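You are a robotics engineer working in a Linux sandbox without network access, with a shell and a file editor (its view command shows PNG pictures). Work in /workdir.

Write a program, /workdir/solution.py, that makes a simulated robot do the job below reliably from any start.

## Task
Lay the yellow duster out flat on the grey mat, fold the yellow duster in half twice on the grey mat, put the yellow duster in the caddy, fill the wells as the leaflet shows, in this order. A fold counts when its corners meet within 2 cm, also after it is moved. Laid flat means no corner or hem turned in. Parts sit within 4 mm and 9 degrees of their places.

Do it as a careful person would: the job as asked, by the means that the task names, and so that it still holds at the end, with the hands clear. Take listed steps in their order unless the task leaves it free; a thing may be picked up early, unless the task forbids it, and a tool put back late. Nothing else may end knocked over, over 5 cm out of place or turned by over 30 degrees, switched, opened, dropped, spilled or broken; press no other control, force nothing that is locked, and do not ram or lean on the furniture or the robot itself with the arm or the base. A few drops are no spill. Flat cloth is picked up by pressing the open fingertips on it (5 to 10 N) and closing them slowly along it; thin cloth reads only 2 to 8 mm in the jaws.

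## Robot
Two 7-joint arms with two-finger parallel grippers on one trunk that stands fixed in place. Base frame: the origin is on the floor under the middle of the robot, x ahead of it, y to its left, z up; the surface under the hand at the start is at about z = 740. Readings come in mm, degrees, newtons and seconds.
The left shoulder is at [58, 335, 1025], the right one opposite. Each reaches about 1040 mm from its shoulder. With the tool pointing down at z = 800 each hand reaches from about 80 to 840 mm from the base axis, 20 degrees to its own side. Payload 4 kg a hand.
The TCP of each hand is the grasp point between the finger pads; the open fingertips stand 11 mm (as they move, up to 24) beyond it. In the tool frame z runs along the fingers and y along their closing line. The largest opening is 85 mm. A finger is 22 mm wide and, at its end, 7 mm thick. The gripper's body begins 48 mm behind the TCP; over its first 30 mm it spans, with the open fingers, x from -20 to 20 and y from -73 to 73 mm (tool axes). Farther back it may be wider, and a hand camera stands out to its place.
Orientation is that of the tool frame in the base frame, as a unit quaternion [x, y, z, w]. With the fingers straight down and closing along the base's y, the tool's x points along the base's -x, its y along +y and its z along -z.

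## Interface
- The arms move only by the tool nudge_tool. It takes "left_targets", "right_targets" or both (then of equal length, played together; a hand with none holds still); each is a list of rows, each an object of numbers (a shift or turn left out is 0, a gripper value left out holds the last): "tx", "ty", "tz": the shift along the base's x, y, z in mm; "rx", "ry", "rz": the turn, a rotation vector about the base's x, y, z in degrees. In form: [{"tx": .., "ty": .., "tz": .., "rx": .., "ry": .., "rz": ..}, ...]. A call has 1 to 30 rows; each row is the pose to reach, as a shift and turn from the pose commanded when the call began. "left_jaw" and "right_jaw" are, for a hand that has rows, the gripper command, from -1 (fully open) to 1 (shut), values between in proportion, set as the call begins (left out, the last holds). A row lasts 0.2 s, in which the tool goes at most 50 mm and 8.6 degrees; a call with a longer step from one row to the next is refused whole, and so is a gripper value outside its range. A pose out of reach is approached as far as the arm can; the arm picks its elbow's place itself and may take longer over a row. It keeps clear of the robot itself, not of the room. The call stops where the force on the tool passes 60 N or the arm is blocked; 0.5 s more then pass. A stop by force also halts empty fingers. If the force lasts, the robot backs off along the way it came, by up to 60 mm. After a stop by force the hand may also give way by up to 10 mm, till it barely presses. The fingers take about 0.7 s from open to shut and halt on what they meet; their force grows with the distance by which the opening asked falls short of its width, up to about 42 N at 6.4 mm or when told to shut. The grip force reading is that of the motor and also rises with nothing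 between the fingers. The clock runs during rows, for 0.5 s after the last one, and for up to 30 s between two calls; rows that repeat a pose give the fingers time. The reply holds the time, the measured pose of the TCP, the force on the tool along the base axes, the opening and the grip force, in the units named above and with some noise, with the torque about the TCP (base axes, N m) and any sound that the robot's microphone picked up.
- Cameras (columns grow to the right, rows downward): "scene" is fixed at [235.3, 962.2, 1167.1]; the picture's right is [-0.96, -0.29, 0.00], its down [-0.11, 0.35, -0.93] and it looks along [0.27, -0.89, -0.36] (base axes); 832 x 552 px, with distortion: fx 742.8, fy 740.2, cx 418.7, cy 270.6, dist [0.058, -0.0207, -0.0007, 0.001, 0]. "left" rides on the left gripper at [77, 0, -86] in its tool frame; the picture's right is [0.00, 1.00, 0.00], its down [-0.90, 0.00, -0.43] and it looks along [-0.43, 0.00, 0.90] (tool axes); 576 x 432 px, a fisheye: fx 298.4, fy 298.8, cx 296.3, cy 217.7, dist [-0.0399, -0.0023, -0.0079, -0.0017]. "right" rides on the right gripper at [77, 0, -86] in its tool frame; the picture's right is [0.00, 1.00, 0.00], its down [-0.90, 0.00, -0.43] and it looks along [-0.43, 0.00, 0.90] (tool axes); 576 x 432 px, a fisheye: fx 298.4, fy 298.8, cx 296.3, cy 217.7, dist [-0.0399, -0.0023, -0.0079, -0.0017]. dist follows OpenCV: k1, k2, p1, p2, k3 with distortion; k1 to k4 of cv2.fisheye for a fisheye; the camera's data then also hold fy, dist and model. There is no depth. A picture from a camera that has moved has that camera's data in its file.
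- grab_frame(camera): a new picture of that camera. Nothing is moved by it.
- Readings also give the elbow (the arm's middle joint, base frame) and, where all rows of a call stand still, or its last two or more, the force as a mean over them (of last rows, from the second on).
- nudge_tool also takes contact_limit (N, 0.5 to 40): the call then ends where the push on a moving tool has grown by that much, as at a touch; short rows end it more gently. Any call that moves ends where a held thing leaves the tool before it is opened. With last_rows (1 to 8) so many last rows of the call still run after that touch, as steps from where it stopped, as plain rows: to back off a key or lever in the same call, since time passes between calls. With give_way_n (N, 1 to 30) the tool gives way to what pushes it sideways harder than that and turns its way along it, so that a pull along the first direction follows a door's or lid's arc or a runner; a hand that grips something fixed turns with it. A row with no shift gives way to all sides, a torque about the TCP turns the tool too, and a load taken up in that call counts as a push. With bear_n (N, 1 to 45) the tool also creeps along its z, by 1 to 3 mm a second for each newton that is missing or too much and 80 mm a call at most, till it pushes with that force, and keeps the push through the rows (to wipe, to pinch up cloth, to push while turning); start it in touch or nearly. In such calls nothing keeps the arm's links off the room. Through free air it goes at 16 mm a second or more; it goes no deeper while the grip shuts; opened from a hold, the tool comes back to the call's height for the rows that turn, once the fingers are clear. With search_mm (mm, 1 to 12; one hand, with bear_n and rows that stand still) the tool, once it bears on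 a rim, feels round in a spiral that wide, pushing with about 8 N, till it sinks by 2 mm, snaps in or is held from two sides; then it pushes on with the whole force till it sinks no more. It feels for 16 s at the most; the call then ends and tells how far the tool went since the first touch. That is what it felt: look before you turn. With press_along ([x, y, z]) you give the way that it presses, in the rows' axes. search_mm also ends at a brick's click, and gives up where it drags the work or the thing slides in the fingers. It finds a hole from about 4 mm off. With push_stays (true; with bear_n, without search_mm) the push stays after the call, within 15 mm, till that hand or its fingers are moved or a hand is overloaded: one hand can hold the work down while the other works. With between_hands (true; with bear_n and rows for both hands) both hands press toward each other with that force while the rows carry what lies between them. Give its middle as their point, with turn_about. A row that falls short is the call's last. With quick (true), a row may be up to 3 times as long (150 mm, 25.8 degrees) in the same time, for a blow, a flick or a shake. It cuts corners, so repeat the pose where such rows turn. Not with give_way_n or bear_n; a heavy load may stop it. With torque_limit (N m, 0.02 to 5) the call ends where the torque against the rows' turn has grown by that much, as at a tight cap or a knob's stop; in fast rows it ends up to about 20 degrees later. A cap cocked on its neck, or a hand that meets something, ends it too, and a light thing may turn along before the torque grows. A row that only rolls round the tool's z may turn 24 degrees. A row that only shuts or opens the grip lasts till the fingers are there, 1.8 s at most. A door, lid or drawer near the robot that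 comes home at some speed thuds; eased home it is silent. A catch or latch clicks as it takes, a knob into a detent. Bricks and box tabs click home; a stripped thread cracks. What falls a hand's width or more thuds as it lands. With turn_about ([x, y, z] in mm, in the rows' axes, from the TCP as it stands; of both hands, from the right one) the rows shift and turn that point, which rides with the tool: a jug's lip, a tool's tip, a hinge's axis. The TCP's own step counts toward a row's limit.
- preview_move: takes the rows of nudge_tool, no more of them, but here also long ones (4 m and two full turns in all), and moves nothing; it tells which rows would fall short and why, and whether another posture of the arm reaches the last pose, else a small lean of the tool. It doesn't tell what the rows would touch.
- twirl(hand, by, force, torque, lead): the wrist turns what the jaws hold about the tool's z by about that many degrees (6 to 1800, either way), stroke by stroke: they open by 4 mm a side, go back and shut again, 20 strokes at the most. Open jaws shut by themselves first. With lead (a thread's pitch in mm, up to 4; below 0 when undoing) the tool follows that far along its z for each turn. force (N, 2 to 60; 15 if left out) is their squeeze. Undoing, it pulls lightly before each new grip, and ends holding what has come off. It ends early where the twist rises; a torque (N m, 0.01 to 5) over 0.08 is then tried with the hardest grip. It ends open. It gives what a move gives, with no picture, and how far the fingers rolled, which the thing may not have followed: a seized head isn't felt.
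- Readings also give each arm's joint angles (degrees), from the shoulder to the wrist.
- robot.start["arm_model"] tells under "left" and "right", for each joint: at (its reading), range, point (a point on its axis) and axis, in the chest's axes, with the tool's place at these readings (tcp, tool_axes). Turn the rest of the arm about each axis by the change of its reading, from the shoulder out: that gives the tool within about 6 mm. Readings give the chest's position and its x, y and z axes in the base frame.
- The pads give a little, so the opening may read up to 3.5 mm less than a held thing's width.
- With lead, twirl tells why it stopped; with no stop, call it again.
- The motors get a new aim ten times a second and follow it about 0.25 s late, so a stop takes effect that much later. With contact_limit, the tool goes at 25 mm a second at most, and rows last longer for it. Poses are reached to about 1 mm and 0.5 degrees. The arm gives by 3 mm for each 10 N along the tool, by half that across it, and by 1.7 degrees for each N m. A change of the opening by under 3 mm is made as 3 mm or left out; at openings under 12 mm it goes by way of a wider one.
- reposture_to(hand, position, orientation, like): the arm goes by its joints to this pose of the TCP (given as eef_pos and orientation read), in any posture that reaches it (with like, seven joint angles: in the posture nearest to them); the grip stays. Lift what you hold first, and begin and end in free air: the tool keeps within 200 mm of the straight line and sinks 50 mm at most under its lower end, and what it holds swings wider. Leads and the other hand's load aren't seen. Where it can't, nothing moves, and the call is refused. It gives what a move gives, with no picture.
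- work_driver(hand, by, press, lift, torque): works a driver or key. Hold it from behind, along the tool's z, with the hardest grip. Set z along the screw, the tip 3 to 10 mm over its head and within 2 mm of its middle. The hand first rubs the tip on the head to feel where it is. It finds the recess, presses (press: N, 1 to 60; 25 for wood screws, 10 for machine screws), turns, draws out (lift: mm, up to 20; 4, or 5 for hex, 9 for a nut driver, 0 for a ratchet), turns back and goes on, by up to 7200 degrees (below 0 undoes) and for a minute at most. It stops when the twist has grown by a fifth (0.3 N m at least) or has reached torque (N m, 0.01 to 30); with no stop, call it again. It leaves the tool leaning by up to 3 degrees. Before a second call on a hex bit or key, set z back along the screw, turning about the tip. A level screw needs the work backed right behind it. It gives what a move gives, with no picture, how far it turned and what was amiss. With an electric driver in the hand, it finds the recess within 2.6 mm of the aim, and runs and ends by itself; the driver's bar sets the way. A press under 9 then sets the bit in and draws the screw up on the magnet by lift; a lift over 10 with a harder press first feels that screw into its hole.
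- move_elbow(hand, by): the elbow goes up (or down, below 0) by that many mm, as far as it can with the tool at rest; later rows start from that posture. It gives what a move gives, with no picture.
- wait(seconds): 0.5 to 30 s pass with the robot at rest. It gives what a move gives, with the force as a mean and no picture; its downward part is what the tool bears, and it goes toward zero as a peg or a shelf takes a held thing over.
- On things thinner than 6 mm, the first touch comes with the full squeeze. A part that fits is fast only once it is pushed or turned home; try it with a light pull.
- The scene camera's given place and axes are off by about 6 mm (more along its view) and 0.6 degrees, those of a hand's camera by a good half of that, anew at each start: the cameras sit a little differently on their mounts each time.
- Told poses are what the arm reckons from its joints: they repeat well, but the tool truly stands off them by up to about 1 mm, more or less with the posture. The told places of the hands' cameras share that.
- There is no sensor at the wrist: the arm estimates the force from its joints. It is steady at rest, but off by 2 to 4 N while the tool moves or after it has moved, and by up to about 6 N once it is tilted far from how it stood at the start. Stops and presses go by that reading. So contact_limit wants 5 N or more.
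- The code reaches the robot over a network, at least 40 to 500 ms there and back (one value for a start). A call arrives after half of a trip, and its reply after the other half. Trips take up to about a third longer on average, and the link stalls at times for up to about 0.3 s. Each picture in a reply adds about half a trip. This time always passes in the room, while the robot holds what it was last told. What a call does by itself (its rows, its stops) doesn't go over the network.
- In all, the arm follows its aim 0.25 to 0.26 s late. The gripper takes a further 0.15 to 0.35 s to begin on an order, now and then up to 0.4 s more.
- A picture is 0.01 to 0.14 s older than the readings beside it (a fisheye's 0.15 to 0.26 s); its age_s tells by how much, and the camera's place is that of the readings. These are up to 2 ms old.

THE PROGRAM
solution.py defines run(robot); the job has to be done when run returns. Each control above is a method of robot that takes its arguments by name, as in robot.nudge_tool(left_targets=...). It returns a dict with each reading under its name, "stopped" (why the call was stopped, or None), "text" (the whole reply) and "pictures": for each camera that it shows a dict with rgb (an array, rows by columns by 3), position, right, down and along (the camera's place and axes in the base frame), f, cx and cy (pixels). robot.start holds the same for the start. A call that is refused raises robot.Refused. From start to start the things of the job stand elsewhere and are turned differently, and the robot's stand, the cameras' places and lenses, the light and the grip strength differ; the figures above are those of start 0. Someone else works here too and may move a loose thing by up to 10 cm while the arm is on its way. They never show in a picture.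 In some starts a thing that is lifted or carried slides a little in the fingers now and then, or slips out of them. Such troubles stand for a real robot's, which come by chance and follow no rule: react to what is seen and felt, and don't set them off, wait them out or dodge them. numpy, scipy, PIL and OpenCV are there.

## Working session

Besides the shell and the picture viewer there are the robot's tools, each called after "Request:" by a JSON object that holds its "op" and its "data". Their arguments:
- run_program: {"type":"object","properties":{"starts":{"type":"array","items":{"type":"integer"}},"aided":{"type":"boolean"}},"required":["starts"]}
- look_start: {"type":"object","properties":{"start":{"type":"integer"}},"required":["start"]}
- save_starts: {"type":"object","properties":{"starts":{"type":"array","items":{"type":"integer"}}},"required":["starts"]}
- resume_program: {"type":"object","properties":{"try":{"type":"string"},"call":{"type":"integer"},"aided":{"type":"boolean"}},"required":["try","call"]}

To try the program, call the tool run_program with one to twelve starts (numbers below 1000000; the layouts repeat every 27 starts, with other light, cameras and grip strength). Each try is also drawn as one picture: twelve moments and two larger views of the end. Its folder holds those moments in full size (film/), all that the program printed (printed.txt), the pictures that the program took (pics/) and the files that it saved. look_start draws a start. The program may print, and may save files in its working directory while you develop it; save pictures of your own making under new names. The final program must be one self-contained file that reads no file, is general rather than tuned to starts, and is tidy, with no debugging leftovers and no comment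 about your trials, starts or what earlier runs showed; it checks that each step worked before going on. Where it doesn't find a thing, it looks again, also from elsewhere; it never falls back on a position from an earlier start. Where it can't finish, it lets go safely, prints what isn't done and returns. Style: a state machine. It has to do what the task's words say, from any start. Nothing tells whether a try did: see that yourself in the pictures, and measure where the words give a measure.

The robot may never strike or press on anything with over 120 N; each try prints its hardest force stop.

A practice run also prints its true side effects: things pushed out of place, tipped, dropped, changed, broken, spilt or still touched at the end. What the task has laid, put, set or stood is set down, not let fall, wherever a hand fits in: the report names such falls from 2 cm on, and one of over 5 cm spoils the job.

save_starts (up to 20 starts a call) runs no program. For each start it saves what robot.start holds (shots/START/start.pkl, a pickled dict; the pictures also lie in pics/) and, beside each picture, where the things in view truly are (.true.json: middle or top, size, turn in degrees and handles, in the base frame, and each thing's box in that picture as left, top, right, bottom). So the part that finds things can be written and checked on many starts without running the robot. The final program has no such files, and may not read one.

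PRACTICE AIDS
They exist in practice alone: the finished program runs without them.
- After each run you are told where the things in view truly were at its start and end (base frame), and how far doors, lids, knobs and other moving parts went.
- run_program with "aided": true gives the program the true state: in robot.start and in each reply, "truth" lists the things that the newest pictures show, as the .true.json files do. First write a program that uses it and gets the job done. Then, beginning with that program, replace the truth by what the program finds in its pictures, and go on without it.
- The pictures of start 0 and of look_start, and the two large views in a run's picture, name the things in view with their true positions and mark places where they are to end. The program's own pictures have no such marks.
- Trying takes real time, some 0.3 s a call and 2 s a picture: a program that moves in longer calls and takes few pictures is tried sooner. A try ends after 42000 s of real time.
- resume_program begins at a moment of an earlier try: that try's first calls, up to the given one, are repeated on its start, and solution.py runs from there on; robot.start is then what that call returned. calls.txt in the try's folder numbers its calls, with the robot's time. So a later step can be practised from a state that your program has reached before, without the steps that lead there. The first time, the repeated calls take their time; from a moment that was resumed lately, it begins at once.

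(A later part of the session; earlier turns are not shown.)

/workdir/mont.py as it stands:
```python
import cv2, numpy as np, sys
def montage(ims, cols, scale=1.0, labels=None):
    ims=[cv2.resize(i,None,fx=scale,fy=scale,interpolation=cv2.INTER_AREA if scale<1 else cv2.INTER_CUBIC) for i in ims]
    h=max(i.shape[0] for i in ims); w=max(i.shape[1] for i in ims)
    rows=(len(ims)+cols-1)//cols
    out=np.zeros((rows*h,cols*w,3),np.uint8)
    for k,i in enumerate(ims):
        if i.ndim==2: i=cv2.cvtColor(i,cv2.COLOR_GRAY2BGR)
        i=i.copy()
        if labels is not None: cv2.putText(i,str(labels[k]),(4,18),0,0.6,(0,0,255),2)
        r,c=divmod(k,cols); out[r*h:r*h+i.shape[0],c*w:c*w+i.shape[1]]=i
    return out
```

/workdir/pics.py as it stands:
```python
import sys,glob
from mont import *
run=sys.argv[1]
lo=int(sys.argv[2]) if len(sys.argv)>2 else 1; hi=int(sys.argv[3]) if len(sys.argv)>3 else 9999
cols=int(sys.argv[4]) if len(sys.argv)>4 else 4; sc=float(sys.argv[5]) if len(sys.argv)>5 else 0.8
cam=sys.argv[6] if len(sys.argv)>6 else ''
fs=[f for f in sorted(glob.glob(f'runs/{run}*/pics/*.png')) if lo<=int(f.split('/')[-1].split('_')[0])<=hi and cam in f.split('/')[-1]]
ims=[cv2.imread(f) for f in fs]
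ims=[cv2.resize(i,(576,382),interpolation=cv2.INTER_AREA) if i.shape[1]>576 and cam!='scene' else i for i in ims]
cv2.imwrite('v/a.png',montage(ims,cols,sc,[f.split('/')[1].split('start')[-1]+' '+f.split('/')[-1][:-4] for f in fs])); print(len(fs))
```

Request:
{"op": "resume_program", "data": {"try": "013_start11", "call": 23, "aided": true}}

```text
start 11: the program ran to its end; ended at 91 s after 39 calls; force stops 0; side effects: none; picture: runs/055_start11/film.png
truly, at the start (base frame, mm): yellow duster middle [735.0, -456.0, 741.0], its own corners [[940.0, -536.0, 741.0], [815.0, -261.0, 742.0], [538.0, -385.0, 741.0], [680.0, -540.0, 749.0]], 98% lying open; grey mat top [595.0, -100.0, 744.0], turned -86.0 degrees; caddy top [531.0, 220.0, 746.0], turned -90.0 degrees; caddy middle [580.0, 220.0, 755.0], turned -90.0 degrees; silver paint bottle middle [399.0, 395.0, 755.0], turned -94.0 degrees; gold paint bottle middle [690.0, 477.0, 783.0], turned -159.0 degrees; black paint bottle middle [715.0, 368.0, 783.0], turned -123.0 degrees; white glue bottle middle [648.0, 558.0, 757.0], turned -7.0 degrees; red paint dauber middle [423.0, 445.0, 770.0], turned -60.0 degrees; blue paint dauber middle [628.0, 443.0, 776.0], turned 170.0 degrees; green paint dauber middle [520.0, 338.0, 769.0], turned 103.0 degrees; orange paint dauber middle [580.0, 337.0, 770.0], turned 56.0 degrees; grey mat middle [595.0, -100.0, 742.0], turned -86.0 degrees; bottle board middle [595.0, 422.0, 743.0], turned -93.0 degrees
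truly, at the end (base frame, mm): yellow duster middle [553.0, -44.0, 746.0], its own corners [[713.0, -108.0, 746.0], [710.0, -103.0, 745.0], [411.0, -122.0, 744.0], [413.0, -122.0, 745.0]], 52% lying open; grey mat top [595.0, -100.0, 744.0], turned -86.0 degrees; caddy top [531.0, 220.0, 746.0], turned -90.0 degrees; caddy middle [580.0, 220.0, 755.0], turned -90.0 degrees; silver paint bottle middle [399.0, 395.0, 755.0], turned -94.0 degrees; gold paint bottle middle [690.0, 477.0, 783.0], turned -159.0 degrees; black paint bottle middle [715.0, 368.0, 783.0], turned -123.0 degrees; white glue bottle middle [648.0, 558.0, 757.0], turned -7.0 degrees; red paint dauber middle [423.0, 445.0, 770.0], turned -60.0 degrees; blue paint dauber middle [628.0, 443.0, 776.0], turned 170.0 degrees; green paint dauber middle [520.0, 338.0, 769.0], turned 103.0 degrees; orange paint dauber middle [580.0, 337.0, 770.0], turned 56.0 degrees; grey mat middle [595.0, -100.0, 742.0], turned -86.0 degrees; caddy leaflet middle [908.0, 171.0, 873.0], turned -87.0 degrees
   rel [[148, -158, 1], [151, 144, 2], [-145, 157, 1], [-151, -140, 1]] top 5.0 open 1.0
gather dt 1.9 [(2.1, 39.0, 4.6, 770.9), (2.1, 38.8, 5.4, 771.0)]
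   rel [[150, -143, 1], [159, 122, 2], [-142, 142, 1], [-150, -122, 1]] top 16.0 open 0.91
   rel [[119, -49, 21], [112, -39, 24], [-182, -34, 26], [-181, -40, 31]] top 175.0 open 0.1
   rel [[121, -37, 1], [113, -16, 1], [-185, -8, 0], [-178, -27, 1]] top 97.0 open 0.3
   rel [[122, -17, 2], [114, -12, 1], [-185, -9, 0], [-180, -12, 1]] top 22.0 open 0.51
26  left t 74.0 p [414.6, 12.6, 777.9] F [1.9, -0.9, 0.4] w 2.1 g 39.2 q [60.9, 38.3, 17.7, 122.2, -45.5, 1.1, -9.3] 
26  right t 74.0 p [676.1, 31.2, 777.2] F [0.7, 0.7, -1.5] w 2.1 g 39.7 q [45.5, 63.2, 17.2, 57.1, 5.5, 49.6, -36.5] 
   rel [[122, -15, 2], [115, -11, 1], [-185, -9, 0], [-180, -11, 1]] top 13.0 open 0.53
   rel [[116, -13, 2], [115, -11, 1], [-185, -9, 1], [-184, -10, 1]] top 14.0 open 0.52
   rel [[117, -16, 2], [115, -11, 1], [-185, -9, 0], [-183, -9, 1]] top 14.0 open 0.52
```

```bash
cd /workdir; python pics.py 055 40 199 5 0.5
```

```text
13
```

View /workdir/v/a.png

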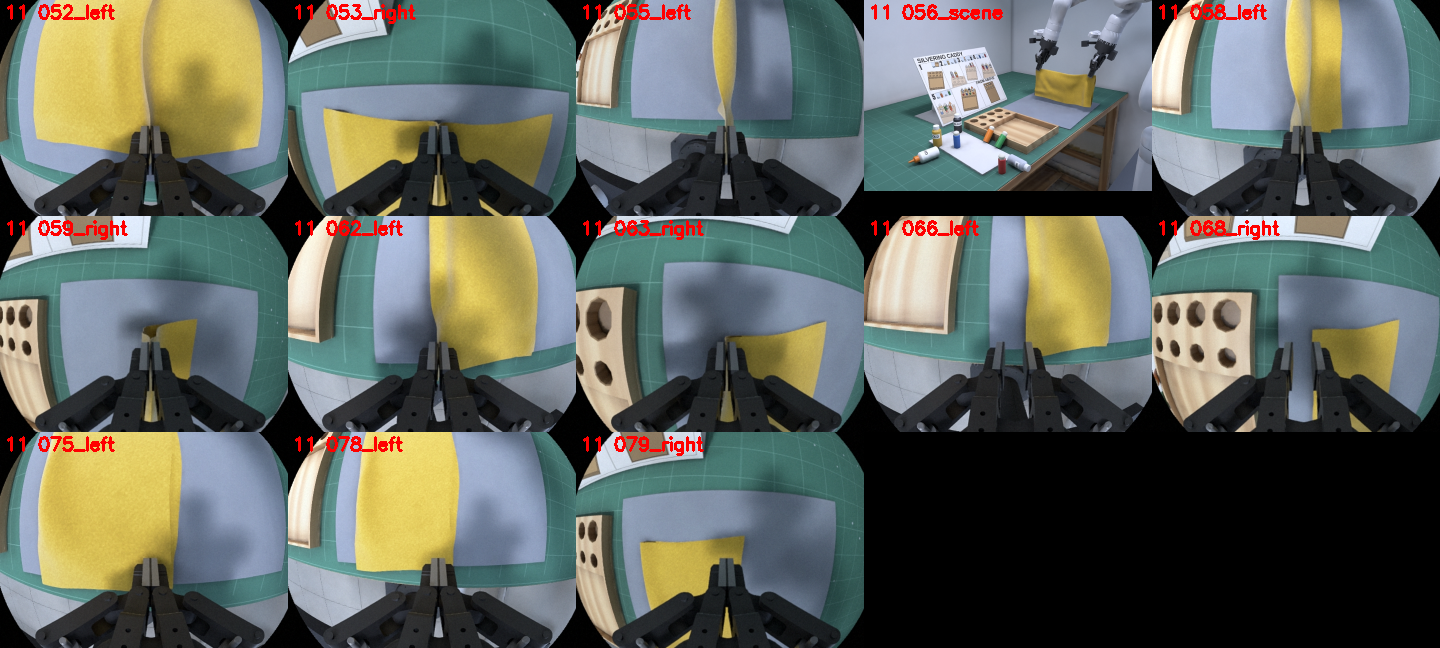

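```bash
cd /workdir; ls; ls runs | tail -5; cat devlib.py
```

```text
__pycache__
crop.py
devlib.py
mont.py
pics
pics.py
pr.sh
runs
shots
solution.py
src
start0
truth.py
v
051_start11
052_start11
053_start11
054_start11
055_start11
import numpy as np, time, cv2, json, pickle
from scipy.spatial.transform import Rotation as Rot, Slerp
UP=np.array([0,0,1.])
DOWN=np.diag([-1.,1,-1])
def unit(v): v=np.asarray(v,float); return v/np.linalg.norm(v)
def rot(axis,deg): return Rot.from_rotvec(unit(axis)*np.radians(deg)).as_matrix()
def hdir(deg): return np.array([np.cos(np.radians(deg)),np.sin(np.radians(deg)),0])
def tool(yaw=0,lean=0,toward=0):
    """yaw about vertical, fingers lean by `lean` toward heading"""
    return rot(np.cross(hdir(toward),UP),lean)@rot(UP,yaw)@DOWN
def jaw(w): return float(np.clip(1-2*w/85,-1,1))
class Cam:
    def __init__(s,p):
        s.pos=np.array(p['position'],float)
        R=np.array([p['right'],p['down'],p['along']],float).T
        u,_,vt=np.linalg.svd(R); s.R=u@vt
        s.f=np.array([p['f'],p['fy']]); s.c=np.array([p['cx'],p['cy']]); s.k=np.array(p['dist']); s.fish=p['model']=='fisheye'
        s.rgb=p.get('rgb')
    def project(s,P):
        q=(np.asarray(P,float)-s.pos)@s.R
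        if s.fish:
            r=np.hypot(q[...,0],q[...,1])+1e-9; t=np.arctan2(r,q[...,2]); t2=t*t; k=s.k
            d=t*(1+t2*(k[0]+t2*(k[1]+t2*(k[2]+t2*k[3]))))
            d=np.where(t>1.35,9,d)
            return q[...,:2]*(d/r)[...,None]*s.f+s.c
        x=q[...,0]/q[...,2]; y=q[...,1]/q[...,2]; r2=x*x+y*y; k=s.k
        g=1+r2*(k[0]+r2*(k[1]+r2*k[4]))
        return np.stack([x*g+2*k[2]*x*y+k[3]*(r2+2*x*x),y*g+k[2]*(r2+2*y*y)+2*k[3]*x*y],-1)*s.f+s.c
    def ortho(s,x0,x1,y0,y1,z,step=1.):
        X,Y=np.meshgrid(np.arange(x1,x0,-step),np.arange(y1,y0,-step),indexing='ij')
        uv=s.project(np.stack([X,Y,np.full(X.shape,float(z))],-1)).astype(np.float32)
        return cv2.remap(s.rgb,uv[...,0],uv[...,1],cv2.INTER_LINEAR)
def loadcam(path):
    p=json.load(open(path+'.json')); p['rgb']=cv2.imread(path+'.png')[...,::-1].copy(); return Cam(p)
class Bot:
    def __init__(s,robot):
        s.robot=robot; s.r=robot.start; s.truth={}; s.note(robot.start); s.n=0
    def note(s,r):
        if 'left_eef_pos' in r: s.r=r
        for t in r.get('truth') or []:
            s.truth[t['name']+('_top' if 'top' in t else '')]=t
        s.n=getattr(s,'n',0)+1
        return r
    def pose(s,h): return np.array(s.r[h+'_eef_pos']),Rot.from_quat(s.r[h+'_orientation']).as_matrix()
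    def look(s,c):
        r=s.note(s.robot.grab_frame(camera=c)); return Cam(r['pictures'][c])
    def show(s,h,tag=''):
        r=s.r; print(s.n,tag,h,'t',r['time'],'p',r[h+'_eef_pos'],'F',r[h+'_wrist_force'],'w',r[h+'_width'],'g',r[h+'_grip_force'],'q',r[h+'_joint angles'],r['stopped'] or '')
    def play(s,paths,jaws=None,**kw):
        n=max(len(v) for v in paths.values())
        for k in range(0,n,30):
            a={}
            for h,v in paths.items():
                v=v+[v[-1]]*(n-len(v))
                p0,R0=s.pose(h); rows=[]; prev=np.zeros(3)
                for p,R in v[k:k+30]:
                    w=Rot.from_matrix(R@R0.T).as_rotvec(degrees=True); nw=np.linalg.norm(w)
                    if nw>90 and w@prev<0: w=w*(1-360/nw)
                    prev=w
                    rows.append(dict(zip(('tx','ty','tz','rx','ry','rz'),map(float,[*(p-p0),*w]))))
                a[h+'_targets']=rows
                if jaws and h in jaws and k==0: a[h+'_jaw']=jaw(jaws[h])
            r=s.note(s.robot.nudge_tool(**a,**kw))
            if r['stopped']: break
        return r
    def go(s,step=40,turn=7.5,jaws=None,left=None,right=None,**kw):
        goals={h:(g if isinstance(g,list) else [g]) for h,g in (('left',left),('right',right)) if g is not None}
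        cur={h:s.pose(h) for h in goals}; paths={h:[] for h in goals}
        for i in range(len(next(iter(goals.values())))):
            seg={}
            for h,g in goals.items():
                p,R=g[i]; p=np.asarray(p,float); R=cur[h][1] if R is None else R
                seg[h]=(p,R,Rot.from_matrix(R@cur[h][1].T).as_rotvec())
            n=max(max(np.linalg.norm(v[0]-cur[h][0])/step,np.degrees(np.linalg.norm(v[2]))/turn) for h,v in seg.items())
            n=max(1,int(np.ceil(n)))
            for h,(p,R,w) in seg.items():
                for k in range(1,n+1):
                    paths[h].append((cur[h][0]+(p-cur[h][0])*k/n,Rot.from_rotvec(w*k/n).as_matrix()@cur[h][1]))
                cur[h]=(p,R)
        return s.play(paths,jaws,**kw)
    def hold(s,jaws,n=3,**kw):
        a={}
        for h,w in jaws.items():
            a[h+'_targets']=[{'tz':0.}]*n
            if w is not None: a[h+'_jaw']=jaw(w)
        return s.note(s.robot.nudge_tool(**a,**kw))
    def duster(s):
        d=s.truth['yellow duster']; print('   duster',d.get('own_corners'),'open',d.get('lies_open'),'top',d['top_z']); return np.array(d['own_corners'])
class Arm:
    def __init__(s,start,h):
        m=start['arm_model'][h]; o=np.array(start['chest position'])
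        s.q0=np.array(m['at']); s.lim=np.array(m['range']); s.pt=np.array(m['point'])+o
        s.ax=np.array([unit(a) for a in m['axis']]); s.p0=np.array(m['tcp'])+o; s.R0=np.array(m['tool_axes']).T
    def fk(s,q):
        R=np.eye(3); t=np.zeros(3); P=[]; A=[]
        Rs=Rot.from_rotvec(s.ax*np.radians(q-s.q0)[:,None]).as_matrix()
        for i in range(7):
            P.append(R@s.pt[i]+t); A.append(R@s.ax[i])
            t=t+R@(s.pt[i]-Rs[i]@s.pt[i]); R=R@Rs[i]
        return R@s.p0+t,R@s.R0,np.array(P),np.array(A)
    def ik(s,p,R,q,iters=40):
        q=np.array(q,float); mid=s.lim.mean(1); half=(s.lim[:,1]-s.lim[:,0])/2
        for _ in range(iters):
            p1,R1,P,A=s.fk(q)
            e=np.r_[(p-p1)/300,Rot.from_matrix(R@R1.T).as_rotvec()]
            J=np.c_[np.cross(A,p1-P)/300,A].T
            Ji=J.T@np.linalg.inv(J@J.T+1e-3*np.eye(6))
            n=np.linalg.svd(J)[2][-1]
            g=-((q-mid)/half)**3
            d=np.degrees(Ji@e)+n*(n@g)*20
            q=np.clip(q+d*min(1,20/max(1e-9,abs(d).max())),s.lim[:,0],s.lim[:,1])
        p1,R1,P,A=s.fk(q)
        return q,np.linalg.norm(p-p1)+5*np.degrees(Rot.from_matrix(R@R1.T).magnitude())
def heading(v): return np.degrees(np.arctan2(v[1],v[0]))
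def wrap(a,lo=-180): return (a-lo)%360+lo
def pinch(b,goals,w0=25,F=7,**kw):
    """goals: hand -> (tip point on surface, R)"""
    def at(dz): return {h:(g-R[:,2]*23+UP*dz,R) for h,(g,R) in goals.items()}
    a,c=at(40),at(9)
    b.go(**{h:[a[h],c[h]] for h in goals},jaws={h:w0 for h in goals})
    b.hold({h:None for h in goals},4,bear_n=F,press_along=[0,0,-1])
    for h in goals: b.show(h,'bear')
    b.hold({h:0 for h in goals},2,bear_n=F,press_along=[0,0,-1])
    for h in goals: b.show(h,'close')
def tiplen(w): return np.interp(w,[0,25,35,45,60,85],[24.2,24,23.1,22,18.8,11])
def press(b,hands,F=7):
    for k in range(4):
        b.hold({h:None for h in hands},3,bear_n=F,press_along=[0,0,-1])
        if all(b.r[h+'_wrist_force'][2]>F-2.5 for h in hands): break
def pinch(b,goals,w0=35,F=7,**kw):
    def at(dz): return {h:(g-R[:,2]*tiplen(w0)+UP*dz,R) for h,(g,R) in goals.items()}
    a,c=at(40),at(2)
    b.go(**{h:[a[h],c[h]] for h in goals},jaws={h:w0 for h in goals})
    press(b,goals,F)
    for h in goals: b.show(h,'bear')
    b.hold({h:0 for h in goals},2,bear_n=F,press_along=[0,0,-1])
    for h in goals: b.show(h,'close')
SH={'left':np.array([60,335,1025.]),'right':np.array([60,-335,1025.])}
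def minlean(h,g,t,lim=715):
    for lean in range(0,66,2):
        w=g-333*(hdir(t)*np.sin(np.radians(lean))-UP*np.cos(np.radians(lean)))
        if np.linalg.norm(w-SH[h])<lim: break
    return lean
def tcp(g,R,w):
    """TCP such that the lowest fingertip edge is at g"""
    s=R[2,0]; side=-np.clip(s*8,-1,1)*11
    return g-R[:,2]*tiplen(w)-R[:,0]*side
def pinch(b,goals,w0=38,F=7,**kw):
    def at(dz): return {h:(tcp(g,R,w0)+UP*dz,R) for h,(g,R) in goals.items()}
    a,c=at(40),at(2)
    b.go(**{h:[a[h],c[h]] for h in goals},jaws={h:w0 for h in goals})
    press(b,goals,F)
    for h in goals: b.show(h,'bear')
    b.hold({h:0 for h in goals},2,bear_n=F,press_along=[0,0,-1])
    for h in goals: b.show(h,'close')
def slerp(A,B,t): return Rot.from_rotvec(t*Rot.from_matrix(B@A.T).as_rotvec()).as_matrix()@A
def split(R):
    z=R[:,2]; ax=np.cross(-UP,z); s=np.linalg.norm(ax); lean=np.arctan2(s,-z[2])
    w=ax/s*lean if s>1e-9 else np.zeros(3)
    T=Rot.from_rotvec(-w).as_matrix()@R
    return w,heading(-T[:,0])
def join(w,yaw): return Rot.from_rotvec(w).as_matrix()@rot(UP,yaw)@DOWN
def bearing(h,p,R): return heading(p-310*R[:,2]-SH[h])
def wound(b,h):
    p,R=b.pose(h); q=b.r[h+'_joint angles']; tw=q[6]+q[4]*np.cos(np.radians(q[5]))
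    est=bearing(h,p,R)+180+(tw if h=='right' else -tw)
    return wrap(split(R)[1],est-180)
def travel(b,jaws=None,step=45,turn=8,**goals):
    goals={h:(g if isinstance(g,list) else [g]) for h,g in goals.items()}
    cur={h:(b.pose(h)[0],split(b.pose(h)[1])[0],wound(b,h)) for h in goals}; paths={h:[] for h in goals}
    for i in range(len(next(iter(goals.values())))):
        nxt={}
        for h,g in goals.items():
            p,R=g[i]; p=np.asarray(p,float)
            if R is None: nxt[h]=(p,cur[h][1],cur[h][2])
            else:
                w,y=split(R); nxt[h]=(p,w,wrap(y,bearing(h,p,R)))
        n=max(max(np.linalg.norm(nxt[h][0]-cur[h][0])/step,np.hypot(np.degrees(np.linalg.norm(nxt[h][1]-cur[h][1])),nxt[h][2]-cur[h][2])/turn*1.1) for h in goals)
        n=max(1,int(np.ceil(n)))
        for h in goals:
            for k in range(1,n+1):
                p,w,y=[a+(c-a)*k/n for a,c in zip(cur[h],nxt[h])]
                paths[h].append((p,join(w,y)))
        cur=nxt
    r=b.play(paths,jaws)
    for h in goals:
        err=np.linalg.norm(b.pose(h)[0]-paths[h][-1][0])
        if err>4: print('SHORT',h,err,r['stopped'],r[h+'_joint angles'])
    return r
def view(b,M,tag=''):
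    travel(b,left=(np.array([M[0]-20,M[1]+10,1010]),tool(0,10,0)),right=(np.array([M[0]-100,M[1]-270,950]),tool(0)))
    c=b.look('left'); print(tag,end=''); return b.duster()
def touch(b,goals,w=38,F=5):
    def at(dz): return {h:(tcp(g,R,w)+UP*dz,R) for h,(g,R) in goals.items()}
    a,c=at(50),at(2)
    travel(b,**{h:a[h] for h in goals},jaws={h:w for h in goals})
    b.go(**{h:c[h] for h in goals})
    press(b,goals,F)
def drag(b,shifts,F=5,n=4):
    a={h+'_targets':[dict(tx=float(d[0]*k/n),ty=float(d[1]*k/n)) for k in range(1,n+1)] for h,d in shifts.items()}
    return b.note(b.robot.nudge_tool(**a,bear_n=F,press_along=[0,0,-1]))
def rise(b,hands,dz=50):
    b.go(**{h:(b.pose(h)[0]+UP*dz,None) for h in hands})
YAW={'left':0,'right':180}
def view(b,M,tag=''):
    travel(b,left=(np.array([M[0]-70,M[1]+10,1030]),tool(0,4,0)),right=(np.array([M[0]-60,M[1]-270,950]),tool(180)))
    c=b.look('left'); print(tag,end=''); return b.duster()
def fold1(b,M,C,l0=(12,12),l1=(12,45),ie=8,ic=28,H=100,over=0,zend=6):
    ex=unit((C[0]+C[1]-C[2]-C[3])*[1,1,0]); ey=np.cross(UP,ex); yw=heading(ex)
    g={'left':C[1]-ex*ie-ey*ic,'right':C[0]-ex*ie+ey*ic}
    t={'left':C[2]+ex*(ie-over)-ey*(ic+15),'right':C[3]+ex*(ie-over)+ey*(ic+15)}
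    for h in SH: g[h][2]=745; t[h][2]=745+zend
    l0=dict(zip(SH,l0)); l1=dict(zip(SH,l1))
    travel(b,**{h:(g[h]+UP*80,tool(yw+YAW[h],l0[h],yw)) for h in SH})
    pinch(b,{h:(g[h],tool(yw+YAW[h],l0[h],yw)) for h in SH})
    P={h:[] for h in SH}
    for u in np.linspace(0,1,17)[1:]:
        s=(1-np.cos(np.pi*u))/2; z=H*np.sin(np.pi*u)
        for h in SH:
            Rt=tool(yw+YAW[h],l0[h]+(l1[h]-l0[h])*u,yw); P[h].append((tcp(g[h]+(t[h]-g[h])*s+UP*z,Rt,0),Rt))
    b.go(**{h:P[h][:9] for h in SH},step=20); b.look('scene')
    b.go(**{h:P[h][9:] for h in SH},step=20); b.look('scene'); b.look('left'); b.look('right'); b.duster()
    for h in SH: b.show(h,'laid')
    b.hold({'left':38,'right':38},3); b.look('left'); b.duster()
    b.go(**{h:(b.pose(h)[0]-ex*10+UP*25,None) for h in SH})
    rise(b,SH)
    b.look('scene')
    return view(b,M,'folded')
def tcp(g,R,w):
    """TCP such that the lowest fingertip edge is at g"""
    s=R[2,0]; side=-np.clip(s*8,-1,1)*11
    return g-R[:,2]*tiplen(w)-R[:,0]*side
def fold1b(b,M,C,s0=(30,0),l1=(45,20),ie=(24,12),ic=16,H=100,over=(0,0),zend=5):
    ex=unit((C[0]+C[1]-C[2]-C[3])*[1,1,0]); ey=np.cross(UP,ex); yw=heading(ex)
    D=lambda v: dict(zip(SH,v)); s0,l1,ie,over=D(s0),D(l1),D(ie),D(over); sg=D((1,-1))
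    K=D((1,0)); T=D((2,3))
    R0={h:tool(yw+90,s0[h],yw-90*sg[h]) for h in SH}
    R1={h:tool(yw+90,l1[h],yw) for h in SH}
    g={h:C[K[h]]-ex*ie[h]-ey*ic*sg[h] for h in SH}
    t={h:C[T[h]]+ex*(ie[h]+19-over[h])-ey*ic*sg[h] for h in SH}
    for h in SH: g[h][2]=745; t[h][2]=745+zend+7*np.sin(np.radians(l1[h]))
    travel(b,**{h:(g[h]+UP*80,R0[h]) for h in SH})
    pinch(b,{h:(g[h],R0[h]) for h in SH})
    b.look('left'); b.look('right')
    P={h:[] for h in SH}
    for u in np.linspace(0,1,17)[1:]:
        s=(1-np.cos(np.pi*u))/2; z=H*np.sin(np.pi*u)
        for h in SH:
            Rt=slerp(R0[h],R1[h],u); P[h].append((tcp(g[h]+(t[h]-g[h])*s+UP*z,Rt,0),Rt))
    b.go(**{h:P[h][:9] for h in SH},step=20); b.look('scene')
    b.go(**{h:P[h][9:] for h in SH},step=20); b.look('left'); b.look('right'); b.duster()
    for h in SH: b.show(h,'laid')
    b.hold({'left':20,'right':20},3); b.look('left'); b.duster()
    b.go(**{h:(b.pose(h)[0]-R1[h][:,2]*30-ex*15,None) for h in SH},step=15)
    rise(b,SH)
    b.look('scene')
    return view(b,M,'folded')
def mid(g,R,w=0): return g-R[:,2]*tiplen(w)
def unpinch(b,outs,F=7,w=40):
    press(b,outs,F)
    a={h+'_targets':[dict(tx=float(d[0]*k),ty=float(d[1]*k)) for k in (.3,.7,1,1)] for h,d in outs.items()}
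    b.note(b.robot.nudge_tool(**a,**{h+'_jaw':jaw(w) for h in outs},bear_n=F,press_along=[0,0,-1]))
    for h in outs: b.show(h,'open')
def foldz(b,M,C,ie=28,ic=16,xe=-120):
    ex=unit((C[0]+C[1]-C[2]-C[3])*[1,1,0]); ey=np.cross(UP,ex); yw=heading(ex)
    D=lambda v: dict(zip(SH,v)); sg=D((1,-1)); K=D((2,3)); T=D((1,0))
    R=lambda h,l=0: tool(yw+180-90*sg[h],l,yw+180)
    g={h:C[K[h]]+ex*ie-ey*ic*sg[h] for h in SH}
    for h in SH: g[h][2]=745
    travel(b,**{h:(g[h]+UP*80,R(h)) for h in SH})
    pinch(b,{h:(g[h],R(h)) for h in SH})
    M=M.copy(); M[2]=745; L=302-ie-19
    at=lambda h,x,z,l=0: (mid(M+ex*(xe+x)+ey*sg[h]*(151-ic-2)+UP*z,R(h,l)),R(h,l))
    b.go(**{h:[at(h,-10,100),at(h,-10,L+18)] for h in SH},step=20); b.look('scene'); b.duster()
    b.go(**{h:[at(h,0,L+5),at(h,185,L-160)] for h in SH},step=15); b.look('scene'); b.look('left'); b.look('right'); C=b.duster()
    t={h:C[T[h]]+ex*(ie+19)-ey*ic*sg[h] for h in SH}
    for h in SH: t[h][2]=746
    fin=lambda h,x,z,l: (mid(t[h]+ex*x+UP*z,R(h,l)),R(h,l))
    b.go(**{h:[fin(h,60,75,10),fin(h,2,24,25),fin(h,3,9,20),fin(h,3,3,0)] for h in SH},step=15,turn=5)
    b.look('left'); b.look('right'); b.duster()
    unpinch(b,{h:-ex*19 for h in SH})
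    b.look('left'); b.look('right'); b.duster()
    rise(b,SH)
    b.look('scene')
    return view(b,M,'folded')
def unpinch(b,outs,F=9,w=40):
    press(b,outs,F)
    a={h+'_targets':[dict(tx=float(d[0]*k),ty=float(d[1]*k),tz=-1.5*k) for k in (.3,.7,1,1)] for h,d in outs.items()}
    b.note(b.robot.nudge_tool(**a,**{h+'_jaw':jaw(w) for h in outs},bear_n=F,press_along=[0,0,-1]))
    for h in outs: b.show(h,'open')
def view1(b,M,tag=''):
    travel(b,left=(np.array([M[0]-30,M[1]+10,950]),tool(180)))
    c=b.look('left'); print(tag,end=''); return b.duster()
def fold2(b,M,C,ie=30,ye=100,w0=40,F=8):
    ey=unit((C[1]+C[2]-C[0]-C[3])*[1,1,0]); ex=np.cross(ey,UP); yw=heading(ex); h='left'
    R=lambda l=0: tool(yw+180,l,yw+90)
    g=(C[1]+C[2])/2+ex*68-ey*ie; g[2]=746
    travel(b,left=(g+UP*80,R()))
    pinch(b,{h:(g,R())},w0,F); b.look('left')
    M=M.copy(); M[2]=745; L=302-ie-w0/2; M=M+ex*((g-M)@ex)
    at=lambda y,z,l=0: (mid(M+ey*(ye-y)+UP*z,R(l)),R(l))
    b.go(left=[at(-10,100),at(-10,L+22)],step=20); b.look('scene'); b.duster(); b.show(h)
    b.go(left=[at(0,L+8),at(185,L-160)],step=15); b.look('scene'); b.look('left'); C=b.duster()
    t=(C[0]+C[3])/2+ex*68-ey*(ie+w0/2); t[2]=749
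    fin=lambda y,z,l: (mid(t-ey*y+UP*z,R(l)),R(l))
    b.go(left=[fin(60,75,10),fin(2,28,25),fin(3,11,20),fin(3,3,0)],step=15,turn=5)
    b.look('left'); b.look('scene'); b.duster()
    unpinch(b,{h:ey*w0/2},w=w0+2)
    b.look('left'); b.duster()
    rise(b,[h])
    b.look('scene')
    return view1(b,M,'folded')
def pinch2(b,h,E,out,R,d1=16,d2=10,w0=52,F=8):
    """E: point on the end hem; out: outward direction"""
    touch(b,{h:(E-out*(8+w0/2+3),R)},w0,6)
    drag(b,{h:-out*d1},6); b.show(h,'drag')
    rise(b,[h],12); b.look(h); b.duster()
    p=tcp(E-out*(2+7+w0/2),R,w0)
    b.go(**{h:[(p+UP*12,R),(p+UP*2,R)]})
    press(b,[h],F); b.show(h,'bear')
    drag(b,{h:-out*d2},F); b.look(h)
    b.hold({h:0},2,bear_n=F,press_along=[0,0,-1]); b.show(h,'close'); b.look(h); b.duster()
def solve(A,h,p,R,sw=0.):
    """joint angles with the elbow up (swivel sw)"""
    S=A.pt[1]; W=p-309.5*R[:,2]; d=np.linalg.norm(W-S); u=(W-S)/d; a,f=420.8,314.3; d=np.clip(d,200,a+f-1)
    sg=-1 if h=='left' else 1
    al=np.arccos((a*a+d*d-f*f)/(2*a*d)); e=rot(u,sw+1e-9)@unit(UP-u*u[2]); up=u*np.cos(al)+e*np.sin(al)
    q=np.array([sg*heading(up),np.degrees(np.arccos(up[2])),0,180-np.degrees(np.arccos((a*a+f*f-d*d)/(2*a*f))),0,0,0])
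    _,_,P,X=A.fk(q); f0=X[4]-X[2]*(X[4]@X[2]); f1=u-X[2]*(u@X[2])
    q[2]=np.degrees(np.arctan2(np.cross(f0,f1)@X[2],f0@f1))
    _,R0,P,X=A.fk(q); F=np.c_[np.cross(X[5],X[4]),X[5],X[4]]
    import warnings
    with warnings.catch_warnings():
        warnings.simplefilter('ignore'); w=Rot.from_matrix(F.T@R@R0.T@F).as_euler('ZYZ',degrees=True)
    if abs(w[0])>90: w=np.array([w[0]+180,-w[1],w[2]+180])
    q[4:]=wrap(w); q[6]*=np.sign(X[6]@X[4]); return q
def repo(b,h,p,R,sw=0):
    if not hasattr(b,'arm'):
        st=pickle.load(open('/workdir/shots/11/start.pkl','rb')); b.arm={k:Arm(st,k) for k in SH}
    q=solve(b.arm[h],h,p,R,sw); t=b.r['time']
    try:
        b.note(b.robot.reposture_to(hand=h,position=[float(v) for v in p],orientation=[float(v) for v in Rot.from_matrix(R).as_quat()],like=[float(v) for v in q]))
        print('repo',h,'dt %.1f'%(b.r['time']-t),q.round(),b.r[h+'_joint angles'],b.r['stopped'])
    except Exception as e: print('repo refused',h,q.round(),e)
def pinch2(b,h,E,out,R,d1=16,d2=10,w0=52,F=8):
    """E: point on the end hem; out: outward direction"""
    p=tcp(E-out*(8+w0/2+3),R,w0)
    b.go(**{h:[(p+UP*30,R),(p+UP*2,R)]},jaws={h:w0}); press(b,[h],6)
    drag(b,{h:-out*d1},6); b.show(h,'drag')
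    rise(b,[h],12); b.look(h); b.duster()
    p=tcp(E-out*(2+7+w0/2),R,w0)
    b.go(**{h:[(p+UP*12,R),(p+UP*2,R)]})
    press(b,[h],F); b.show(h,'bear')
    drag(b,{h:-out*d2},F); b.look(h)
    b.hold({h:0},2,bear_n=F,press_along=[0,0,-1]); b.show(h,'close'); b.look(h); b.duster()
def padedge(p,R,w,out):
    """TCP that puts the tip edge of the pad lying toward `out` at p"""
    y=R[:,1]*np.sign(R[:,1]@out); return p-R[:,2]*tiplen(w)-y*w/2
def squeeze(b,h,w,shift,F=7):
    a={h+'_targets':[dict(tx=float(shift[0]*k),ty=float(shift[1]*k)) for k in (.5,1,1)],h+'_jaw':jaw(w)}
    b.note(b.robot.nudge_tool(**a,bear_n=F,press_along=[0,0,-1])); b.show(h,'sq %d'%w)
def matframe(b):
    t=b.truth['grey mat']; M=np.array(t['centre']); M[2]=744; yw=wrap(t['yaw']+90); return M,hdir(yw),hdir(yw+90),yw
def rel(b):
    M,ex,ey,_=matframe(b); d=b.truth['yellow duster']; C=np.array(d['own_corners'])
    print('   rel',[[round(float(v)) for v in ((c-M)@ex,(c-M)@ey,c[2]-744)] for c in C],'top',d['top_z']-744,'open',d['lies_open']); return C
def scoop(b,h,E,inw,yaw,lam=10,w=40,path=((1,None),(3.5,1),(8,6),(12,12),(17,18)),look=True):
    R=tool(yaw,lam,heading(inw)); off=np.zeros(3); z0=-4+7*np.sin(np.radians(lam))
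    at=lambda y,z,w=w: (padedge(E+inw*y+UP*z,R,w,-inw)+off,R)
    travel(b,**{h:at(-11,60)},jaws={h:w})
    b.go(**{h:at(-11,0)}); press(b,[h],4); b.show(h)
    dz=b.pose(h)[0][2]-at(-11,z0)[0][2]; print('dz',dz); off[2]=dz+1.2
    b.go(**{h:[at(-11,z0+1),at(-9,z0)]},step=2)
    for y,z in path:
        b.go(**{h:at(y,z0 if z is None else z)},step=1.5)
        if look: b.look(h); rel(b)
    for w in (26,12,0):
        b.go(**{h:at(y,z,w)},step=3,jaws={h:w})
    b.show(h); b.look(h); rel(b)
def gather(b,goals,w0=46,F=7,step=4.5):
    touch(b,goals,w0,F)
    for w in np.linspace(w0,13,int(round((w0-13)/step))+1)[1:]:
        b.hold({h:w for h in goals},1,bear_n=F,press_along=[0,0,-1])
    b.go(**{h:(b.pose(h)[0]+UP*1.2,None) for h in goals}); t=b.r['time']
    b.hold({h:0 for h in goals},1)
    print('gather dt %.1f'%(b.r['time']-t),[(b.r[h+'_width'],b.r[h+'_grip_force'],b.r[h+'_wrist_force'][2],b.r[h+'_eef_pos'][2]) for h in goals])
def scoop(b,h,E,inw,R,lam,w=44,deep=(14,17),back=13):
    z0=-4+7*np.sin(np.radians(lam))
    at=lambda x,z,w=w: {h:(padedge(E+inw*x+UP*(z+z0),R,w,-inw),R)}
    travel(b,**at(-back,45),jaws={h:w}); b.go(**at(-back,-.8),step=8); b.show(h); b.look(h)
    b.go(**at(0,-.5),step=1.5); b.go(**{h:[at(3,3.5)[h],at(*deep)[h]]},step=1.5); b.look(h); rel(b)
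    for w in (28,14,0):
        b.go(**at(deep[0]+2,deep[1],w),step=3,jaws={h:w})
    b.show(h); b.look(h); assert b.r[h+'_width']>1.8
    return rel(b)
def roll(b,h,C,ex,ey,yw,over=0):
    p,R0=b.pose(h); g=p+R0[:,2]*24; g[2]=745; R=lambda l: tool(yw+180,l,yw-90)
    e=((C[1]+C[2])-(C[0]+C[3]))/2; D=((C[1]+C[2])/2-g)@ey+over; dx=e@ex; print('D',D,dx)
    at=lambda y,z,l: (mid(g+ey*y+ex*dx*y/D+UP*z,R(l)),R(l))
    for P in ([at(12,26,12),at(30,32,32),at(70,34,40),at(120,30,35)],[at(D-60,26,20),at(D-20,14,12),at(D-15,7,10)]):
        b.go(right=P,step=10,turn=5); b.look(h); rel(b); b.show(h)
    b.go(right=[at(D-10,7,10)],jaws={h:14},step=4); b.look(h); rel(b)
    b.go(right=[at(D+6,7,10),at(D+8,60,10)],step=8,turn=5); b.look(h); return rel(b)
```

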